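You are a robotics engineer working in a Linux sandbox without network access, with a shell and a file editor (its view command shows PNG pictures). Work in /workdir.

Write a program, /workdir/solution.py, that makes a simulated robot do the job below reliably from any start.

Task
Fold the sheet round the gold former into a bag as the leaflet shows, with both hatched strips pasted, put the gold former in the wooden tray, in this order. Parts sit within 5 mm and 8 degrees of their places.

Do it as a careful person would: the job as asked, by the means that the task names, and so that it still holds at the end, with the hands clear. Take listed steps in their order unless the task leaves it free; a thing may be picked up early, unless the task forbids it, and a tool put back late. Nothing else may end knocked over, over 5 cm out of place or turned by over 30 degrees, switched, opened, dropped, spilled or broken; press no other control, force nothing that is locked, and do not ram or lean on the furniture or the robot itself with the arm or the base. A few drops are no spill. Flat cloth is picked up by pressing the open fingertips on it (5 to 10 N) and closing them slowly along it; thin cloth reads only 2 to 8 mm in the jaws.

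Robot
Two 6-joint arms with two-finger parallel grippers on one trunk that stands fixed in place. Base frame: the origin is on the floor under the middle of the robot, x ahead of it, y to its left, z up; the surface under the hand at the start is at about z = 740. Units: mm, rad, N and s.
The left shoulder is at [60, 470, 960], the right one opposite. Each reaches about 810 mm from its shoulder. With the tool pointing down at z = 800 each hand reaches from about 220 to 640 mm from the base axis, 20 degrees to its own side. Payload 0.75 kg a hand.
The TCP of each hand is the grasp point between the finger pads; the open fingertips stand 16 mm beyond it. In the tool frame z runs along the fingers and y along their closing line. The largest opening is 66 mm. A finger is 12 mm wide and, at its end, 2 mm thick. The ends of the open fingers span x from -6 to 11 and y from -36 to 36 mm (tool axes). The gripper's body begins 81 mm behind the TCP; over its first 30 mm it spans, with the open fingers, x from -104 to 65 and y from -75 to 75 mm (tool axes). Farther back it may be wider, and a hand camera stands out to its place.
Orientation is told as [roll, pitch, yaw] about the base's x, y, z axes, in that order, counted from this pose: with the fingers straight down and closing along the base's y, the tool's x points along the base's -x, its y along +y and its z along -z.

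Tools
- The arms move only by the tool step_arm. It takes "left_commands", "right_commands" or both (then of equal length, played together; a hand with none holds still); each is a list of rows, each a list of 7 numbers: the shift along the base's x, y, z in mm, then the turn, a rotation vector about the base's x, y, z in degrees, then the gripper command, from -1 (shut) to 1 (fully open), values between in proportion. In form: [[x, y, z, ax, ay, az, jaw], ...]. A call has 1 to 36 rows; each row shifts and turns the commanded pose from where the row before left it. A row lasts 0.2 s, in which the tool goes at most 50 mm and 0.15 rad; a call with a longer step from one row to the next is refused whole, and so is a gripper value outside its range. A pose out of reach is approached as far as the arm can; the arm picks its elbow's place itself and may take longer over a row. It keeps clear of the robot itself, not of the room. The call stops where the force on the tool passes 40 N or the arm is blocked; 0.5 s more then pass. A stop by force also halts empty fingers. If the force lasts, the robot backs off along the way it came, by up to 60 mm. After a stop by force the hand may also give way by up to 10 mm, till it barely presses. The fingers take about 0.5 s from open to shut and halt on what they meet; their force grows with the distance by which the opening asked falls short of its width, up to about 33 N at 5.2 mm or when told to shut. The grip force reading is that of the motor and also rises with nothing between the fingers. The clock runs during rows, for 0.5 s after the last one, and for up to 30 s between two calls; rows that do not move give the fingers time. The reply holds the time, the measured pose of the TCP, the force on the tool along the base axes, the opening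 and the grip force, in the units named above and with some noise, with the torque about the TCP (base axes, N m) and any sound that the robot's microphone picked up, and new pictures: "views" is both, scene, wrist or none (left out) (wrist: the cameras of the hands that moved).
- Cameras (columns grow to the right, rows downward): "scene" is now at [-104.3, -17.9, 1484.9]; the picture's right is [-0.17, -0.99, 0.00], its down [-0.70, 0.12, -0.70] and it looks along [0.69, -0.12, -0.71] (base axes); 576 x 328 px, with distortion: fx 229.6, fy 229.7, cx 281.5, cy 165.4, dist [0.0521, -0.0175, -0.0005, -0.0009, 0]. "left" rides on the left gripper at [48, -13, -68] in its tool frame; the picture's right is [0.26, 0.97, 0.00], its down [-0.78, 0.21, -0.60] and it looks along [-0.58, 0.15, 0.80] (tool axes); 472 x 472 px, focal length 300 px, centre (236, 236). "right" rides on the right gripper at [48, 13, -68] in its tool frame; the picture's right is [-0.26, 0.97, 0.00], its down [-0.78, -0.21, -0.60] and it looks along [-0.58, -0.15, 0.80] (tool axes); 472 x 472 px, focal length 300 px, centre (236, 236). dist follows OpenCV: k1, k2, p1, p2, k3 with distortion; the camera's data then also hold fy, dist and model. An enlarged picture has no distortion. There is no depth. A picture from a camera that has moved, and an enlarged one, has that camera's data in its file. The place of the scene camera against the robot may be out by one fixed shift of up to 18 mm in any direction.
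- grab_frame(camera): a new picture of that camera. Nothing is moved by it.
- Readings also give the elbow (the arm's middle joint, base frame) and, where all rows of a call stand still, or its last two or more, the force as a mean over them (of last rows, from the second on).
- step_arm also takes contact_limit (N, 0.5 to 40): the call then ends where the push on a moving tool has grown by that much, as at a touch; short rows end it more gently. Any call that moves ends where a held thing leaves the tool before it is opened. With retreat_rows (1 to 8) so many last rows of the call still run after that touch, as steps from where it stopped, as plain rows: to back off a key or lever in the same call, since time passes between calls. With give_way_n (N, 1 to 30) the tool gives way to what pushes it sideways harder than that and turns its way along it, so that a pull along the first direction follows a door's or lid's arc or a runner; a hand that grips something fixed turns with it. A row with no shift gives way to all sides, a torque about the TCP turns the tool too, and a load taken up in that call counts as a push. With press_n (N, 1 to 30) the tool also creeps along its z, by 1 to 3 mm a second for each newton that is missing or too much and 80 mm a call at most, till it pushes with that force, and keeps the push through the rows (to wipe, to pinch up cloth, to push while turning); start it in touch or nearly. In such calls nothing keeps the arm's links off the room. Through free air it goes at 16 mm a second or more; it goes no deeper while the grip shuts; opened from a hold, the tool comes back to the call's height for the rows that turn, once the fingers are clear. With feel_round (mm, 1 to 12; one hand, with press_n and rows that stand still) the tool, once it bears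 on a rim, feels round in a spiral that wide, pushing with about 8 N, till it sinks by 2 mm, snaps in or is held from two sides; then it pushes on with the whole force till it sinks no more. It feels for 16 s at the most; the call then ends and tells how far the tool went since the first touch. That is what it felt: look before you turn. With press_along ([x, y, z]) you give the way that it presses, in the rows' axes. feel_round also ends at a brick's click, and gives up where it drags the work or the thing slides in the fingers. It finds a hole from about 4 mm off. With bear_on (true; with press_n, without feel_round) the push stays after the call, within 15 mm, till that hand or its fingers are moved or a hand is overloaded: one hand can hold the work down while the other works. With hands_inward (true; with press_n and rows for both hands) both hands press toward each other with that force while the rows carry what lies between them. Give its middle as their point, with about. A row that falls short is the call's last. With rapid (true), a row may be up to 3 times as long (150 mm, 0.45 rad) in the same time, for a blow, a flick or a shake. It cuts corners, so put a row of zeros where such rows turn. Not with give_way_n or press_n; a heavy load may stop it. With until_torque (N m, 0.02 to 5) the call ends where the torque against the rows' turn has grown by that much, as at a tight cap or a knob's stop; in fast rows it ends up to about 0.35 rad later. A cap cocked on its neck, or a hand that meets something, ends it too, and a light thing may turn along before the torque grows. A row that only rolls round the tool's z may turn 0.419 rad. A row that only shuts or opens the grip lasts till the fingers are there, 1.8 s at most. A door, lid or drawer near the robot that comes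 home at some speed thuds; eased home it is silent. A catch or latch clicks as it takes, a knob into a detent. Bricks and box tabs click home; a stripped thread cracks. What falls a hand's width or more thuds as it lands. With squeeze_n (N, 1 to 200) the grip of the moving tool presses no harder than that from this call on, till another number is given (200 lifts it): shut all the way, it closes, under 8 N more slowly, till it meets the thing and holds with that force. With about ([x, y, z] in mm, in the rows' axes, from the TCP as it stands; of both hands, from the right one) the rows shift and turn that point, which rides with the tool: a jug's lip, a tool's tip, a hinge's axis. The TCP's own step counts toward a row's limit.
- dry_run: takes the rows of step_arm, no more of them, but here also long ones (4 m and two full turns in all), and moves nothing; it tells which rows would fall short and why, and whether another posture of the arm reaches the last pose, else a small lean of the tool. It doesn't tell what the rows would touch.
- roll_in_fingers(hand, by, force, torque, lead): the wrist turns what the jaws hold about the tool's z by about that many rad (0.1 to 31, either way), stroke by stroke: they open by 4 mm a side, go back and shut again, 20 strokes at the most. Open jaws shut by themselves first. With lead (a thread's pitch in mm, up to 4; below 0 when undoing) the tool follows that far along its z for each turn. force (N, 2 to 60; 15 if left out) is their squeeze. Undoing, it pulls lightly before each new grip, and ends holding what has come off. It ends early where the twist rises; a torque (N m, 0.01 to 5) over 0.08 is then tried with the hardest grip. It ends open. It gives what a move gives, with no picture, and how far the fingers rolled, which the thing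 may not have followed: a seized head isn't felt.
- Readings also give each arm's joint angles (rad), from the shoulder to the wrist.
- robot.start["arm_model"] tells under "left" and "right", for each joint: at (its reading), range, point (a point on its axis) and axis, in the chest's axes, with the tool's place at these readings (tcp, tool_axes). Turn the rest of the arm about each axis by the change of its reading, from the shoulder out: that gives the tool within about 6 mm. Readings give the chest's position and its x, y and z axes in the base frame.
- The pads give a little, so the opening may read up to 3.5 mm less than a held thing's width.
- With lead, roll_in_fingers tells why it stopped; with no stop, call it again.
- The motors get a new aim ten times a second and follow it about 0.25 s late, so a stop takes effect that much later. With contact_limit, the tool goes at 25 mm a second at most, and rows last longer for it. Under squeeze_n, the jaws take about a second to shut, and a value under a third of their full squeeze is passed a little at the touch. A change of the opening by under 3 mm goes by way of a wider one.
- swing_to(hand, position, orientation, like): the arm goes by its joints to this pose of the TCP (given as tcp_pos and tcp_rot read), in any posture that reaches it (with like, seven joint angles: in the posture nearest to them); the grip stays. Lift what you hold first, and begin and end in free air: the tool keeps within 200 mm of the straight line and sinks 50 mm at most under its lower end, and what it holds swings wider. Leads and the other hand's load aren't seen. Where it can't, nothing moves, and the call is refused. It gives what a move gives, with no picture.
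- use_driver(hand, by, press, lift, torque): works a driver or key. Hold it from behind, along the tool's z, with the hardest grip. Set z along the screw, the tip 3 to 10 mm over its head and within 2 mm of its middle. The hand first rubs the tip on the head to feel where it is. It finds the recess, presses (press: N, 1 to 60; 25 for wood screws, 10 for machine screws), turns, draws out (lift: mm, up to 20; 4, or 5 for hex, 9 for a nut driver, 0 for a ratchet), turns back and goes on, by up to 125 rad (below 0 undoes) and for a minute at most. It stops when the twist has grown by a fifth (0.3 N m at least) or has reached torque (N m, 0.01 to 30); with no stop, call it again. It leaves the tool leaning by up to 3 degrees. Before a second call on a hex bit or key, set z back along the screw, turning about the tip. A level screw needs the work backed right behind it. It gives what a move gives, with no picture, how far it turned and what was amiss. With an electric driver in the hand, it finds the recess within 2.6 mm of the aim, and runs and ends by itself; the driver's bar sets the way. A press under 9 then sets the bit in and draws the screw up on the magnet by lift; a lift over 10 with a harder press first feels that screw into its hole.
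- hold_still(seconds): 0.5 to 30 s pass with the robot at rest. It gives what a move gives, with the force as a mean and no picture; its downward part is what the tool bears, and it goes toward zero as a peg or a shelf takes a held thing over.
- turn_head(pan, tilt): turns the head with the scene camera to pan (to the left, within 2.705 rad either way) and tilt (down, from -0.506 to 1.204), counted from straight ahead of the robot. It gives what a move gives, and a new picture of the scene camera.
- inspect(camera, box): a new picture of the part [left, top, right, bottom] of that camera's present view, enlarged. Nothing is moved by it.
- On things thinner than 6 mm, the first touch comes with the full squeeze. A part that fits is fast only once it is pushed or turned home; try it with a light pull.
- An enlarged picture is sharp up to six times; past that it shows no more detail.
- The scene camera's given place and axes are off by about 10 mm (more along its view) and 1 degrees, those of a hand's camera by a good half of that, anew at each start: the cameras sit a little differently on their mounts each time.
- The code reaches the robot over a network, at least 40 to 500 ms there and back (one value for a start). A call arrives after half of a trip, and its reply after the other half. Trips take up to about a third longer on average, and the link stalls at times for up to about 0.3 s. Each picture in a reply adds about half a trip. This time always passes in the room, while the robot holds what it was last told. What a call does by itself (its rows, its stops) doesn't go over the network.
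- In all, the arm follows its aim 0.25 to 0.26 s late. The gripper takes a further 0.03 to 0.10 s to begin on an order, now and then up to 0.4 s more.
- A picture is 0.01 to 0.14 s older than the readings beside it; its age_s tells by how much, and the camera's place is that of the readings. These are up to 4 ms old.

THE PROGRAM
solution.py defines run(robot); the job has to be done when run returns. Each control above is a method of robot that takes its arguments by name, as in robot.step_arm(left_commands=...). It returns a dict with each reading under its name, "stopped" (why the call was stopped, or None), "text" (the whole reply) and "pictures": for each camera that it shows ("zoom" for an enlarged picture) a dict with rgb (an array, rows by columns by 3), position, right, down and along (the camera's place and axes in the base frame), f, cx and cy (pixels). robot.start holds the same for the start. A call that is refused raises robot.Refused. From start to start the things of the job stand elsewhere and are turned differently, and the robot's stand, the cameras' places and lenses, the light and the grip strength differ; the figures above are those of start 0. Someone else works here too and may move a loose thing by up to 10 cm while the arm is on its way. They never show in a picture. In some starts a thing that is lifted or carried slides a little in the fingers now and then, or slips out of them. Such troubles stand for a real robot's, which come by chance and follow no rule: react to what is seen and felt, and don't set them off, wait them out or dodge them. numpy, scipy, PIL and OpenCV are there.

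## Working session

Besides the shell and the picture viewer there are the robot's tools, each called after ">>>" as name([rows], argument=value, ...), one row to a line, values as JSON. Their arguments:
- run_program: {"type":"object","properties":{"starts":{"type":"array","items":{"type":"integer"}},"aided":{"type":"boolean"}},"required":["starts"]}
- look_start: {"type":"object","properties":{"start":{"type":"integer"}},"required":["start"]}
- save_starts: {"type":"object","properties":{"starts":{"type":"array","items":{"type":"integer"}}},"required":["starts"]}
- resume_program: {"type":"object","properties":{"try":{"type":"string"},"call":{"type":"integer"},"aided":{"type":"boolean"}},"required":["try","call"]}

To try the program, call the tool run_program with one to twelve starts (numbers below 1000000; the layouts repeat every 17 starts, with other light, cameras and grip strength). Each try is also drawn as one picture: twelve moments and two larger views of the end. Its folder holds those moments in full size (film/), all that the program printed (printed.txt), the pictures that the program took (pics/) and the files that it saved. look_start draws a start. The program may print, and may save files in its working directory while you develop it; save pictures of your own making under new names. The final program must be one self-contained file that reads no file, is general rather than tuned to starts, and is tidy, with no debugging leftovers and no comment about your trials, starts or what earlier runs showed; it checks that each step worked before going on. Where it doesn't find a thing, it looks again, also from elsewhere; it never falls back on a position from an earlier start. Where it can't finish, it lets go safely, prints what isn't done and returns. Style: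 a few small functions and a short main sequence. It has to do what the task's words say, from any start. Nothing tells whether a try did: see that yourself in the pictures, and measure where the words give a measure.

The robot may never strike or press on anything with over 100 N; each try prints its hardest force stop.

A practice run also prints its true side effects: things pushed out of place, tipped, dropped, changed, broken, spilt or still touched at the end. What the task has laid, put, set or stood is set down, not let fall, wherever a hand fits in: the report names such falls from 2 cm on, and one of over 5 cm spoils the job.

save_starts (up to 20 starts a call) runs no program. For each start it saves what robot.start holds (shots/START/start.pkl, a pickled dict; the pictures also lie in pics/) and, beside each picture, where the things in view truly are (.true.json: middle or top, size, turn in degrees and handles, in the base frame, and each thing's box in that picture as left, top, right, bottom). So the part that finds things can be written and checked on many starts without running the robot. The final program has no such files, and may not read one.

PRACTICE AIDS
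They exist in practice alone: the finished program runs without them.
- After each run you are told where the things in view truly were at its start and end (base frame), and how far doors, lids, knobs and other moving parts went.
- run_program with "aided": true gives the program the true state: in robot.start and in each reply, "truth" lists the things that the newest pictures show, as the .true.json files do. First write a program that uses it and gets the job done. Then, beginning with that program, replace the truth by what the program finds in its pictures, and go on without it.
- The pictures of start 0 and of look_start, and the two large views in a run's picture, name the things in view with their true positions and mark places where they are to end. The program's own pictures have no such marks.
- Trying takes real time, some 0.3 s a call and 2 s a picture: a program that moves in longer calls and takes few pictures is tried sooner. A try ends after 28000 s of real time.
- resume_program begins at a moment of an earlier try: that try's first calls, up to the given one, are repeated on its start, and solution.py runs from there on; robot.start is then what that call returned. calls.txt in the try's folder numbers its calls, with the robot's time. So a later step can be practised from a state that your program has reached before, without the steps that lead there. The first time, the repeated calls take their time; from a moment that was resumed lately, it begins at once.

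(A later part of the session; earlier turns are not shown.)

```bash
cd /workdir; ls; wc -l src/*.py; cat br.sh; cat dev.sh; cat final.sh
```

```text
br.sh
cal1.py
cal2.py
cal3.py
calfit.pkl
dev.sh
e.py
ed.py
exp
final.sh
fl.sh
fr.py
geo.py
geo2.py
lay.py
lib.py
m.png
mk.sh
mont.py
off.py
p1.txt
p2.txt
p3.txt
pics
plan0.py
plan1.py
runs
shots
show.py
sim.py
solution.py
src
src_057
src_061
src_old
start0
t.py
  170 src/arm.py
  117 src/base.py
  201 src/bench.py
  172 src/bottle.py
   81 src/dbg.py
  221 src/end.py
   70 src/explib.py
    5 src/head.py
   80 src/main.py
  122 src/push.py
  115 src/room.py
  125 src/survey.py
  101 src/tube.py
  366 src/vision.py
 1946 total
#!/bin/bash
# brief digest of runs
for r in "$@"; do f=runs/$r/log.txt; echo "#### $r"
grep -h "fingers" $f | sed 's/\[[^]]*\]//g; s/  */ /g' | paste - -
echo "fits: $(grep -ho "search [a-z]* [0-9.]*.* fit [0-9.]*" $f | awk '{print substr($2,1,1) $3 "/" $NF}' | tr '\n' ' ')"
echo "confirm: $(grep -h "confirm" $f | awk '{print $2}' | tr '\n' ' ') pushes $(grep -c pushed $f) mouth $(grep mouth $f | awk '{print $2}' | tr '\n' ' ')"
echo "nozzle z: $(grep -h nozzle $f | sed 's/.*\] \([0-9]*\) .*/\1/' | tr '\n' ' ')"
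grep -h "blue" $f | sed 's/\. */ /g' | cut -c1-150
grep -h "^released\|== closing the back\|^seen\|== taking\|Trouble\|lacks\|STOPPED\|SOUND" $f | sed 's/| former.*//' | cut -c1-120
echo "hook F: $(grep -h "^    -\?[0-9]* \[" $f | sed 's/\[ */[/g' | awk -F'[][]' '{split($6,a," "); printf "%d ", a[1]}')"
done
#!/bin/bash
# dev.sh [stop: part of a step name] [NNN_startK/kNNN]   builds a development solution.py; debug output goes to log.txt
cd /workdir; cat src/{base,arm,vision,survey,room,bench,push,bottle,tube,end,main,dbg}.py > solution.py
cat >> solution.py <<X
STOP, PKL = '$1', '$2'
X
#!/bin/bash
# builds the tidy single file
cd /workdir; cat src/{head,base,arm,vision,survey,room,bench,push,bottle,tube,end,main}.py | grep -v '# DBG' > ${1:-solution.py}
python -m py_compile ${1:-solution.py} && wc -l ${1:-solution.py}
```

```bash
cd /workdir; ./br.sh 062_start24 062_start23 062_start18 | cut -c1-220
```

```text
#### 062_start24
0.84 0.79 0.89 0.8 0.78 0.66 0.9 0.66 0.81 fingers 0.85	0.91 0.93 0.89 0.9 0.88 0.94 0.9 fingers 0.81
fits: h0.9/0.63 t0.97/0.91 s0.9/0.58 s0.9/0.96 h0.92/0.63 t0.97/1.0 s0.9/0.95 s0.84/0.89 s0.86/0.9 h0.91/0.63 t0.97/0.99 s0.7/0.75 s0.58/0.76 s0.78/0.67 h0.91/0.63 t0.97/0.99 t0.97/1.0 t0.97/1.0 
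confirm: 0.96 0.97 0.95 1.0 0.89 1.0 0.9 0.88 0.85 0.61 1.0 0.74 0.99 0.67 0.81  pushes 4 mouth 84 83 75 66 57 
nozzle z: 760 835 781 833 821 770 760 834 765 837 823 778 778 778 778 771 
   blue [6 7 6 6 7 6 6 6 6 6 5 5 4 5 5 5 ] [25 25 25 25 25 26 25 25 24 25 24 24 23 24 25 23 ] [1 1 1 1 1 1 1 1 1 1 1 1 1 1 1 1]
   blue [-0 -1 -0 -0 1 ] [18 17 17 18 19 ] [1 1 1 1 1]
released t=328 49 7 48 7 0 0 0 0 20 | sheet [5.  0.1 0. ] -0 t0 
== closing the back seam t=390 90 91 91 90 0 0 0 0 20 | sheet [5.3 6.4 0. ] -0 t0 
seen 42 t=505 90 91 91 90 44 0 0 0 20 | sheet [0.5 4.2 1. ] -0 t0 
seen 84 t=527 90 91 91 90 78 0 0 0 20 | sheet [0.1 4.7 1. ] -1 t0 
seen 72 t=549 90 91 91 90 75 78 0 0 20 | sheet [0.7 2.5 1. ] -0 t0 
seen 78 t=566 90 91 91 90 84 78 78 0 20 | sheet [0.  4.5 1. ] 0 t0 
seen 78 t=587 90 91 91 90 83 84 75 79 20 | sheet [0.4 3.2 1. ] 0 t1 
seen 90 t=706 90 91 91 90 89 89 89 89 90 | sheet [0.9 4.4 1. ] -0 t0 
STOPPED 265 stopped in row 4 (left hand): the force on the tool passed its limit at 40 N (the readings are from after th
STOPPED 278 stopped in row 4 (left hand): the force on the tool passed its limit at 40 N (the readings are from after th
STOPPED 292 stopped in row 3 (left hand): the force on the tool passed its limit at 40 N (the readings are from after th
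Trouble while taking the bag off the former: the bag does not come off the former
    raise Trouble('the bag does not come off the former')
<run_path>.Trouble: the bag does not come off the former
   search sheet 0.16 [ 425.2  117.6 -170. ]   search sheet 0.18 [ 420.2  130.2 -160. ]   search sheet 0.17 [ 424.7  117.
    raise Trouble(f'the {name} is not to be seen')
<run_path>.Trouble: the sheet is not to be seen
   search sheet 0.16 [ 423.2  124.6 -165. ]   search sheet 0.18 [ 420.3  130.3 -160. ]   search sheet 0.17 [ 424.6  118.
    raise Trouble(f'the {name} is not to be seen')
<run_path>.Trouble: the sheet is not to be seen
   search sheet 0.16 [ 425.1  117.5 -170. ]   search sheet 0.18 [ 424.9  108.8 -175. ]   search sheet 0.17 [ 424.8  118.
    raise Trouble(f'the {name} is not to be seen')
<run_path>.Trouble: the sheet is not to be seen
hook F: 25 34 26 28 24 28 34 24 32 21 25 24 24 24 23 23 24 25 24 27 26 4 
#### 062_start23
0.87 0.94 0.89 0.95 0.95 0.96 0.86 0.84 0.82 fingers 0.79	0.8 0.79 0.77 0.72 0.88 0.74 0.78 fingers 0.82
fits: h0.9/0.62 t0.99/0.68 s0.91/0.55 s0.92/0.95 h0.93/0.64 t0.97/0.99 s0.92/0.96 s0.93/0.94 h0.93/0.64 h0.93/0.64 t0.98/1.0 s0.94/0.96 h0.93/0.64 t0.97/1.0 s0.79/0.7 s0.73/0.71 s0.81/0.74 h0.92/0.65 t0.98/0.99 s0.79/0.8
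confirm: 0.94 0.95 0.92 0.99 0.92 0.94 0.94 0.78 0.69 0.98 0.57 0.98 0.71 0.69 self.bench.work) "solution.py", 0.8 0.79 1.0 0.92 0.85  pushes 3 mouth 86 83 71 -77 
nozzle z: 759 838 781 833 820 776 770     self.bench.move(self.arm, *[(p, upright) for p in places], point=self.nozzle, **options) 759 831 780 839 821 772 759 830 840 820 770 759 831 766 837 821 770 
   blue [ 0 0 0 -0 -0 -0 -0 -0 -0 -1 -0 -0 -0 -1 -1 -1 ] [14 15 14 14 15 14 15 15 15 15 15 15 16 16 16 16 ] [1 1 1 1 1 1 1 1 1 1 1 1 1 1 1 1]
   blue [ 0 -0 -0 -0 0 -1 -0 -1 -1 -1 -0 -1 -0 -1 -1 -1 ] [13 15 14 14 15 14 15 15 15 15 15 15 15 15 16 15 ] [1 1 1 1 1 1 1 1 1 1 1 1 1 1 1 1]
   blue [-2 -2 -2 -2 -1 ] [15 15 15 15 15 ] [1 1 1 1 1]
STOPPED 83 stopped in row 5 (left hand): the force on the tool passed its limit at 40 N (the readings are from after the
Trouble while pasting the side strip: stopped in row 5 (left hand): the force on the tool passed its limit at 40 N (the 
    raise Trouble(reply['stopped'])
<run_path>.Trouble: stopped in row 5 (left hand): the force on the tool passed its limit at 40 N (the readings are from 
released t=340 49 7 46 7 0 0 0 0 20 | sheet [3.5 4.1 0. ] -0 t0 
== closing the back seam t=400 92 89 90 91 0 0 0 0 20 | sheet [4. 1. 0.] 1 t0 
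seen 84 t=506 90 91 92 89 77 0 1 0 20 | sheet [0.9 2.5 1. ] -1 t0 
seen 78 t=527 90 91 92 89 77 79 1 0 20 | sheet [1.5 2.3 1. ] 0 t0 
seen 6 t=545 90 91 92 89 75 79 2 0 20 | sheet [1.1 2.1 0. ] -0 t0 
seen 6 t=562 90 91 92 89 75 79 4 0 20 | sheet [0.6 2.2 1. ] -0 t0 
seen 72 t=580 90 91 92 89 84 76 77 0 20 | sheet [1.3 3.4 3. ] -1 t1 
seen 78 t=598 90 91 92 89 82 84 75 78 20 | sheet [0.7 2.6 3. ] 0 t2 
Trouble while folding and pasting the bottom: a thing is not where it was expected
    raise Trouble('a thing is not where it was expected')
<run_path>.Trouble: a thing is not where it was expected
seen 84 t=724 90 91 92 89 84 82 78 75 20 | sheet [0.3 2.4 1. ] -0 t0 
seen 84 t=746 90 91 92 89 84 84 77 78 20 | sheet [0.9 2.3 0. ] -0 t0 
seen 72 t=764 90 91 92 89 83 83 75 77 20 | sheet [0.8 2.1 1. ] 0 t0 
seen 78 t=782 90 91 92 89 80 83 69 77 20 | sheet [0.7 2.1 1. ] 0 t1 
seen 90 t=884 90 91 92 89 89 89 90 90 90 | sheet [0.7 3.3 1. ] -0 t1 
STOPPED 399 stopped in row 5 (left hand): the force on the tool passed its limit at 40 N (the readings are from after th
== taking the bag off the former t=986 90 91 92 89 89 89 90 90 90 | sheet [-178.4   -5.1    0. ] 3 t0 
hook F: 22 29 32 19 22 15 17 18 19 18 15 16 17 17 17 15 4 
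#### 062_start18
0.95 0.87 0.96 0.84 0.84 0.91 0.86 0.83 0.91 fingers 0.79	0.81 0.75 0.83 0.88 0.85 0.8 0.88 fingers 0.8
fits: h0.89/0.6 t0.96/0.8 s0.89/0.59 s0.92/0.89 h0.92/0.61 t0.96/0.86 s0.91/0.88 s0.83/0.94 s0.87/0.93 h0.93/0.61 t0.97/0.89 s0.71/0.69 s0.68/0.71 s0.79/0.69 s0.8/0.69 h0.92/0.61 t0.96/0.89 f0.93/1.0 t0.96/0.9 f0.92/1.0 
confirm: 0.88 0.88 0.85 0.9 0.93 0.89 0.95 0.93 0.69 0.69 0.9 0.69 0.92 0.71 0.87 0.69 0.75 0.0 state) "solution.py", 0.99 0.83 0.59  pushes 5 mouth 85 82 -77 
nozzle z: 758 832 778 835 820 769 758 836 766 833 820 768 
   blue [1 1 1 1 1 1 0 0 1 0 1 1 0 0 1 0 ] [17 17 16 16 17 16 16 17 16 16 16 16 16 16 16 16 ] [1 1 1 1 1 1 1 1 1 1 1 1 1 1 1 1]
   blue [-1 -1 -1 -1 -1 ] [14 14 14 14 14 ] [1 1 1 1 1]
released t=291 48 7 47 7 0 0 0 0 20 | sheet [3.8 0.2 0. ] 1 t0 
== closing the back seam t=347 92 89 90 91 0 0 0 0 20 | sheet [3.8 0.2 0. ] 1 t0 
seen 84 t=457 92 89 90 91 80 0 0 0 20 | sheet [-0.1  4.5  1. ] 0 t0 
seen 66 t=476 92 89 90 91 74 74 0 0 20 | sheet [-0.3  3.3  1. ] 1 t0 
seen 78 t=490 92 89 90 91 84 74 78 0 20 | sheet [0.1 3.5 1. ] 1 t0 
seen 78 t=503 92 89 90 91 81 84 73 77 20 | sheet [-0.4  3.8  1. ] 1 t0 
seen 90 t=586 92 89 90 91 89 89 90 90 90 | sheet [-0.7  3.3  0. ] 1 t0 
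== taking the bag off the former t=656 92 89 90 91 89 89 90 90 90 | sheet [-187.8   -2.5    0. ] -1 t0 
Trouble while putting the former in the tray: a thing is not where it was expected
    raise Trouble('a thing is not where it was expected')
<run_path>.Trouble: a thing is not where it was expected
hook F: 19 24 21 19 19 20 19 19 19 20 20 23 21 22 20 4 
```

```bash
cd /workdir; cat src/end.py src/main.py
```

```text
# ---------------------------------------------------------------- the tube's end: tucks in, points down, bottom up

END = np.array([-80.0, 0, 25])
BRACES = [Stroke([(126, 0, 80), (126, 0, 27)], 180, tilt, 180, 55, TCP) for tilt in (33, 27)]


class Brace:
    """The right hand holds the former by its handle. Its readings tell where the work yields to."""

    def __init__(self, bench):
        self.bench, self.arm = bench, bench.right
        take_handle(bench, self.arm, [stroke.at(bench.work) for stroke in BRACES], WORK, bench.work)
        p, r = self.arm.pose(point=TCP)
        self.marks = (WORK.place(bench.work, [END, (126, 0, 25)]) - p) @ r
        self.posture, self.rise = self.arm.aim, 0.0
        self.against(None, 0)

    def track(self):
        end, handle = carried(self.arm.pose(point=TCP), self.marks)
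        u = unit((handle - end)[:2])
        self.bench.work[:3] = *end[:2] - END[0] * u, np.arctan2(u[1], u[0])
        self.rise = np.clip(handle[2] - TABLE - 26, 0, 4)

    def against(self, way, force, down=0.0, **options):
        """Runs a way of the left hand that pushes along the former with this force, while the right one answers it."""
        bench, left = self.bench, self.bench.left
        left.push, self.arm.push = bench.toward(force, 0, -down), bench.toward(-0.9 * force, 0, -3 - 2 * self.rise)
        paths = {left: left.line(*way.poses(), point=way.point, **options)} if way else {}
        bench.rig.play({**paths, self.arm: [self.posture]}, free=False, ease=not (force or down))
        self.track()


def take_handle(bench, arm, ways, model, state):
    """Shuts a hand on the former's handle at the second pose of one of the ways, and returns that way's number."""
    k = bench.approach(arm, ways)
    bench.confirm(model, state)
    bench.follow(arm, ways[k][1:2], within=1.5)
    if not 22 < bench.grip(arm, 0) < 33:
        raise Trouble('the hand has missed the handle')
    return k


def flap_strokes(flap, roll, nearer):
    """The blade lays a flap over by its far end, bears on it close to its crease, and draws back for a look."""
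    s, heading, tilt, view = 1 if flap in (L_TUCK, L_POINT) else -1, 0, 55, (-138, 0, 24)
    if flap in (L_TUCK, R_TUCK):
        lay = [(-130, 0, 66), (-101, 68, 66), (-101, 68, 24), (-98.5, 43, 24), (-90, 35, 24), (-83, 32, 24),
               (-100, 43, 24)]
        crease, heading, tilt = [(u, 45.5 + nearer, 24) for u in (-92, -80, -78, -102)], -8 * s, 50
    elif flap in (L_POINT, R_POINT):
        lay = [(-130, 0, 64), (-112, 25, 64), (-100, 25, 62), (-98, 25, 50), (-92, 25, 45)]
        crease = [(u, 25, 46.7 - 0.65 * s + nearer) for u in (-88, -81.5, -79.5, -104)]
    else:
        lay = [(-142, 0, 35), (-142, 0, 15), (-140, 0, 3), (-118, 0, 3), (-114, 0, 14), (-104, 0, 25)]
        crease, view = [(u, 0, 31) for u in (-93, -83, -81, -105)], (-130, 40 * np.sign(roll), 50)
    places = np.array(lay + crease + [(-126, 0.6 * crease[3][1], crease[3][2] + 6), view]) * [1, s, 1]
    return Stroke(places, np.r_[[0] * len(lay), [heading] * 3, 0, 0, 0], tilt, roll, OPEN, blade(roll))


def blade_reach(roll):
    """The outermost poses of all strokes at the tube's end."""
    keys = np.array([(-130, 0, 66, 0, 55), (-101, 68, 24, 0, 50), (-80, 45, 24, -8, 50), (-126, 27, 30, 0, 50),
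                     (-140, 0, 3, 0, 55), (-130, 40 * np.sign(roll), 50, 0, 55), (-126, -27, 30, 0, 50),
                     (-101, -68, 24, 0, 50), (-80, -45, 24, 8, 50), (-80, -25, 47, 0, 55)])
    return Stroke(keys[:, :3], keys[:, 3], keys[:, 4], roll, OPEN, blade(roll))


BLADE_ROLLS = (-90, 90)
# For each flap the force that sets it, and the least angle (degrees) at which it must stay.
PRESSES = {L_TUCK: (17, 63), R_TUCK: (17, 63), L_POINT: (21, 63), R_POINT: (23, 63), BOTTOM: (14, 80)}


def hooks(start, end, v):
    """One finger of the open hand comes down on the former behind the bag's mouth; the other stays above the bag."""
    keys = (start - 12, 78), (start, 60), (start, 48), (end - 15, 48)
    places = [(u, v, z) for u, z in keys]
    return [Stroke(places, heading, tilt, -12, OPEN, (8, -33.4, 16)) for heading, tilt in ((80, 45), (72, 38))]


def end_needs(bench):
    def in_sight(stations):
        sight = bench.eye.whole.pos - carried(frame(stations), END[None])[:, 0]
        return 3 * (23 - 41 * (sight * frame(stations)[1][..., 0]).sum(1) / sight[:, 2])
    room, lane = bench.room, np.vstack([footprint(bench.work), box((-255, -190), (-51, 51), (1, 50))])
    return [lambda s: 100 * (-np.sin(s[:, YAW]) - 0.5), lambda s: s[:, X] - 318, in_sight,
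            lambda s: 3 * room.clearance(lane, s), partial(room.best, bench.right, BRACES),
            partial(room.best, bench.left, hooks(87, -86, -30)), partial(room.best, bench.left, [*map(blade_reach, BLADE_ROLLS)]),
            partial(paste_room, bench, 'bottom')]


def look_at_end(bench):
    """Fits the work to what the left hand's camera shows of it."""
    left = bench.left
    fit = Fit(bench.hand_view(left), WORK, bench.work, 0, 0.02, 4, bench.at(*END)).refine((16, 8, 5, 3))
    print('   end fit', round(fit.share, 2), fit.count, fit.x[-6:-3] * 57.3, fit.x[-3:] @ rz(bench.work[YAW]))  # DBG
    return fit


def fold_flap(bench, flap, roll, nearer, force):
    """Folds one flap of the end and returns the angle (degrees) at which it stays."""
    stroke, left, brace = flap_strokes(flap, roll, nearer), bench.left, bench.brace
    bench.follow(left, stroke.at(bench.work)[:3], step=12, within=1.5)
    bench.follow(left, stroke.at(bench.work)[3:-6], step=5, free=False)
    brace.track()
    way = stroke.at(bench.work)
    bench.follow(left, way[-6:-4], step=5, free=False, ease=False)
    brace.against(way[-4:-3], force, down=2)
    print('   tip', (left.pose(point=np.array(blade(roll)))[0] - bench.at(0, 0, 0)) @ rz(bench.work[YAW]), 'end z', carried(brace.arm.pose(point=TCP), brace.marks)[:, 2] - 765, 'F', left.force @ rz(bench.work[YAW]), brace.arm.force @ rz(bench.work[YAW]), nearer, force)  # DBG
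    if flap == BOTTOM:
        bench.robot.hold_still(seconds=6)
    brace.against(way[-3:-2], 0)
    bench.follow(left, stroke.at(bench.work)[-2:])
    bench.work[flap] = np.radians(84)
    if flap == BOTTOM:
        bench.work[[L_TUCK, R_TUCK, L_POINT, R_POINT, BOTTOM]] = np.pi / 2
    fit = look_at_end(bench)
    bench.work[flap] = fit.scan(flap, np.radians(np.arange(0, 91 if flap == BOTTOM else 85, 6)))
    show(fit, f'flap{flap}'); tell(bench, f'seen {57.3 * bench.work[flap]:.0f}')  # DBG
    return np.degrees(bench.work[flap])


def fold_flaps(bench, *flaps):
    """Folds flaps in their order, each again and harder if it springs back."""
    roll = BLADE_ROLLS[bench.approach(bench.left, [blade_reach(roll).at(bench.work) for roll in BLADE_ROLLS])]
    for flap in flaps:
        force, enough = PRESSES[flap]
        angles = (fold_flap(bench, flap, roll, nearer, force + more) for nearer, more in ((0, 0), (1.5, 3), (-1, 4)))
        if not any(angle > enough for angle in angles):
            raise Trouble('a flap springs back')
    bench.park(bench.left)


def close_end(bench):
    """The bottom strip is pasted last, so that its paste is fresh when the flap comes up."""
    fold_flaps(bench, L_TUCK, R_TUCK, L_POINT, R_POINT)
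    tell(bench, '== flaps'); keep(bench, 'flaps')  # DBG
    paste(bench, 'bottom')
    fold_flaps(bench, BOTTOM)


def drive_mouth(bench, start, end, v):
    """A fingertip slides along the former's top and drives the bag's mouth before it. Returns how far it got.

    Both arms are led by the force that the right one feels; else they would rise, and the bag would cock and jam.
    """
    left, brace, u = bench.left, bench.brace, bench.toward(*U)
    ways = [stroke.at(bench.work) for stroke in hooks(start, end, v)]
    way = ways[bench.approach(left, ways)]
    bench.follow(left, way[1:2], within=1.5)
    bench.follow(left, way[2:3], step=4, free=False, ease=False)
    brace.against(way[2:3], 0, down=4)
    way, force, aim, reached = way[2:3], 11, start, start
    way.places[0, 2] = left.pose(point=way.point)[0][2]
    with suppress(Trouble):
        while reached > end and reached - aim < 24:
            step = 12 if reached > -62 else 6
            aim, way.places = aim - step, way.places - step * u
            brace.against(way, -force, down=np.interp(aim, (-50, 0), (4 + 0.4 * force, 4)), step=4)
            force = np.clip(-brace.arm.force @ u, 13, 17)
            reached = (left.pose(point=way.point)[0] - bench.at(0, 0, 0)) @ u
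            F = rz(bench.work[YAW]); print('   ', round(aim), (left.pose(point=way.point)[0] - bench.at(0, 0, 0)) @ F, carried(brace.arm.pose(point=TCP), brace.marks)[:, 2] - 765, left.force @ F, brace.arm.force @ F)  # DBG
    back = left.pose(point=way.point)[0] + 8 * u
    brace.against(Way(back + [0 * Z, 20 * Z], way.turns[[0, 0]], OPEN, way.point), 0)
    tell(bench, 'off', way.point)  # DBG
    return reached


def push_bag_off(bench):
    """The push begins beside the right hand and ends on the middle line, where it does not cock the bag."""
    for _ in range(4):
        bench.park(bench.left)
        mouth = find_mouth(bench)
        if mouth < -72:
            return
        if mouth > 55:
            mouth = drive_mouth(bench, min(mouth + 5, 88), 52, -30)
        if mouth <= 55:
            drive_mouth(bench, mouth + 8, -86, 0)
    raise Trouble('the bag does not come off the former')


# ---------------------------------------------------------------- the former into the tray

GRIPS = [Stroke([(122, 0, 80), (122, 0, 26)], heading, tilt, roll, 55, TCP)
         for tilt in (10, 0, 20, 27, 35) for heading, roll in ((180, 0), (180, 180), (0, 0)) if heading or tilt < 25]


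def ways_to_tray(former, tray):
    """Places for the former in the tray, each with a way that takes it by the handle and carries it over the rim."""
    share = np.r_[0, np.linspace(0, 1, 9), 1]
    ends = sorted(former[YAW] + wrap(tray[YAW] + np.array([0, np.pi]) - former[YAW]), key=np.cos)
    for lateness, yaw in product((2, 1, 0.6), ends):
        yaws = former[YAW] + (yaw - former[YAW]) * share ** lateness
        start = former[:2] + 33.7 * rz(former[YAW])[:2, 0]
        stations = np.c_[start + np.outer(share, tray[:2] - start) - 33.7 * rz(yaws)[:, :2, 0], yaws]
        for stroke in GRIPS:
            way = stroke.riding(stations)
            way.places[2:, 2] += np.r_[[32] * 9, 4]
            yield stations[-1], way


def put_former_in_tray(bench):
    former = bench.search('former', FORMER, bench.work[:3]).state
    goals, ways = zip(*ways_to_tray(former, bench.room.tray))
    arm = max(bench.arms[::-1], key=lambda a: min(bench.choose(a, ways)[0], 12))
    k = take_handle(bench, arm, ways, FORMER, former)
    way = ways[k]
    bench.follow(arm, way[2:3], within=2)
    bench.follow(arm, way[2:-1], step=11, within=2)
    tell(bench, 'over')  # DBG
    try:
        bench.confirm_tray()
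    except Trouble:
        bench.follow(arm, way[-2:0:-1], free=False)
        raise
    bench.follow(arm, way[-1:], step=4, free=False)
    bench.grip(arm, 50)
    bench.park()
    bench.confirm(FORMER, goals[k], within=18)


# ---------------------------------------------------------------- the job

def look_round(bench):
    bench.survey = Survey(bench.rig, bench.eye)
    bench.find_holder()
    bench.find_tray()


def gauge(bench):
    bench.calibrate(bench.left, 9)
    bench.calibrate(bench.right, 7)
    bench.room.back = max(bench.room.back, WORK.corners(bench.work)[:, 0].max())


def lay_out_sheet(bench):
    bench.find_holder()
    bench.find_tray()
    bench.find_work()
    arrange(bench, SHEET_PUSHES, tube_needs(bench), np.r_[-30:31:10, 150:211:10])


def hold_tube(bench):
    bench.find_tray()
    bench.find_work()
    arrange(bench, TUBE_PUSHES, end_needs(bench), np.r_[-118:-55:8])
    bench.brace = Brace(bench)


def let_go(bench):
    """Ends all pushes, opens a hand that holds something, and takes both hands up and away."""
    for arm in bench.arms:
        for _ in range(2):
            with suppress(Trouble, bench.robot.Refused):
                arm.push = np.zeros(3)
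                bench.rig.play({arm: [arm.q]}, free=False)
                if arm.width > arm.jaw + 10:
                    bench.grip(arm, min(arm.width + 24, OPEN))
                bench.park(arm)
                break


def carry_out(bench, prepare, steps):
    """Does some steps in their order, preparing anew after any trouble. Returns the names of those left undone."""
    left = list(steps)
    for _ in range(4):
        try:
            prepare(bench)
            tell(bench, '== ' + prepare.__name__); keep(bench, prepare.__name__)  # DBG
            while left:
                steps[left[0]](bench)
                tell(bench, '== ' + left[0]); keep(bench, left[0])  # DBG
                del left[0]
            break
        except (Trouble, bench.robot.Refused) as trouble:
            print(f'Trouble while {left[0]}: {trouble}')
            print(traceback.format_exc()[-700:]); tell(bench, 'TROUBLE')  # DBG
        finally:
            let_go(bench)
    return left


STAGES = ((look_round, {'gauging arms and cameras': gauge}),
          (lay_out_sheet, {'pasting the side strip': partial(paste, name='side'),
                           'raising the sides': raise_wings,
                           'closing the back seam': fold_tube}),
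          (hold_tube, {'folding and pasting the bottom': close_end,
                       'taking the bag off the former': push_bag_off}),
          (Bench.find_tray, {'putting the former in the tray': put_former_in_tray}))


def run(robot):
    bench = Bench(robot)
    for k, (prepare, steps) in enumerate(STAGES):
        undone = carry_out(bench, prepare, steps)
        if undone:
            print('Not done:', ', '.join(undone + [name for _, later in STAGES[k + 1:] for name in later]))
            return
    print('The bag is folded and pasted, and the former lies in the tray.')
```

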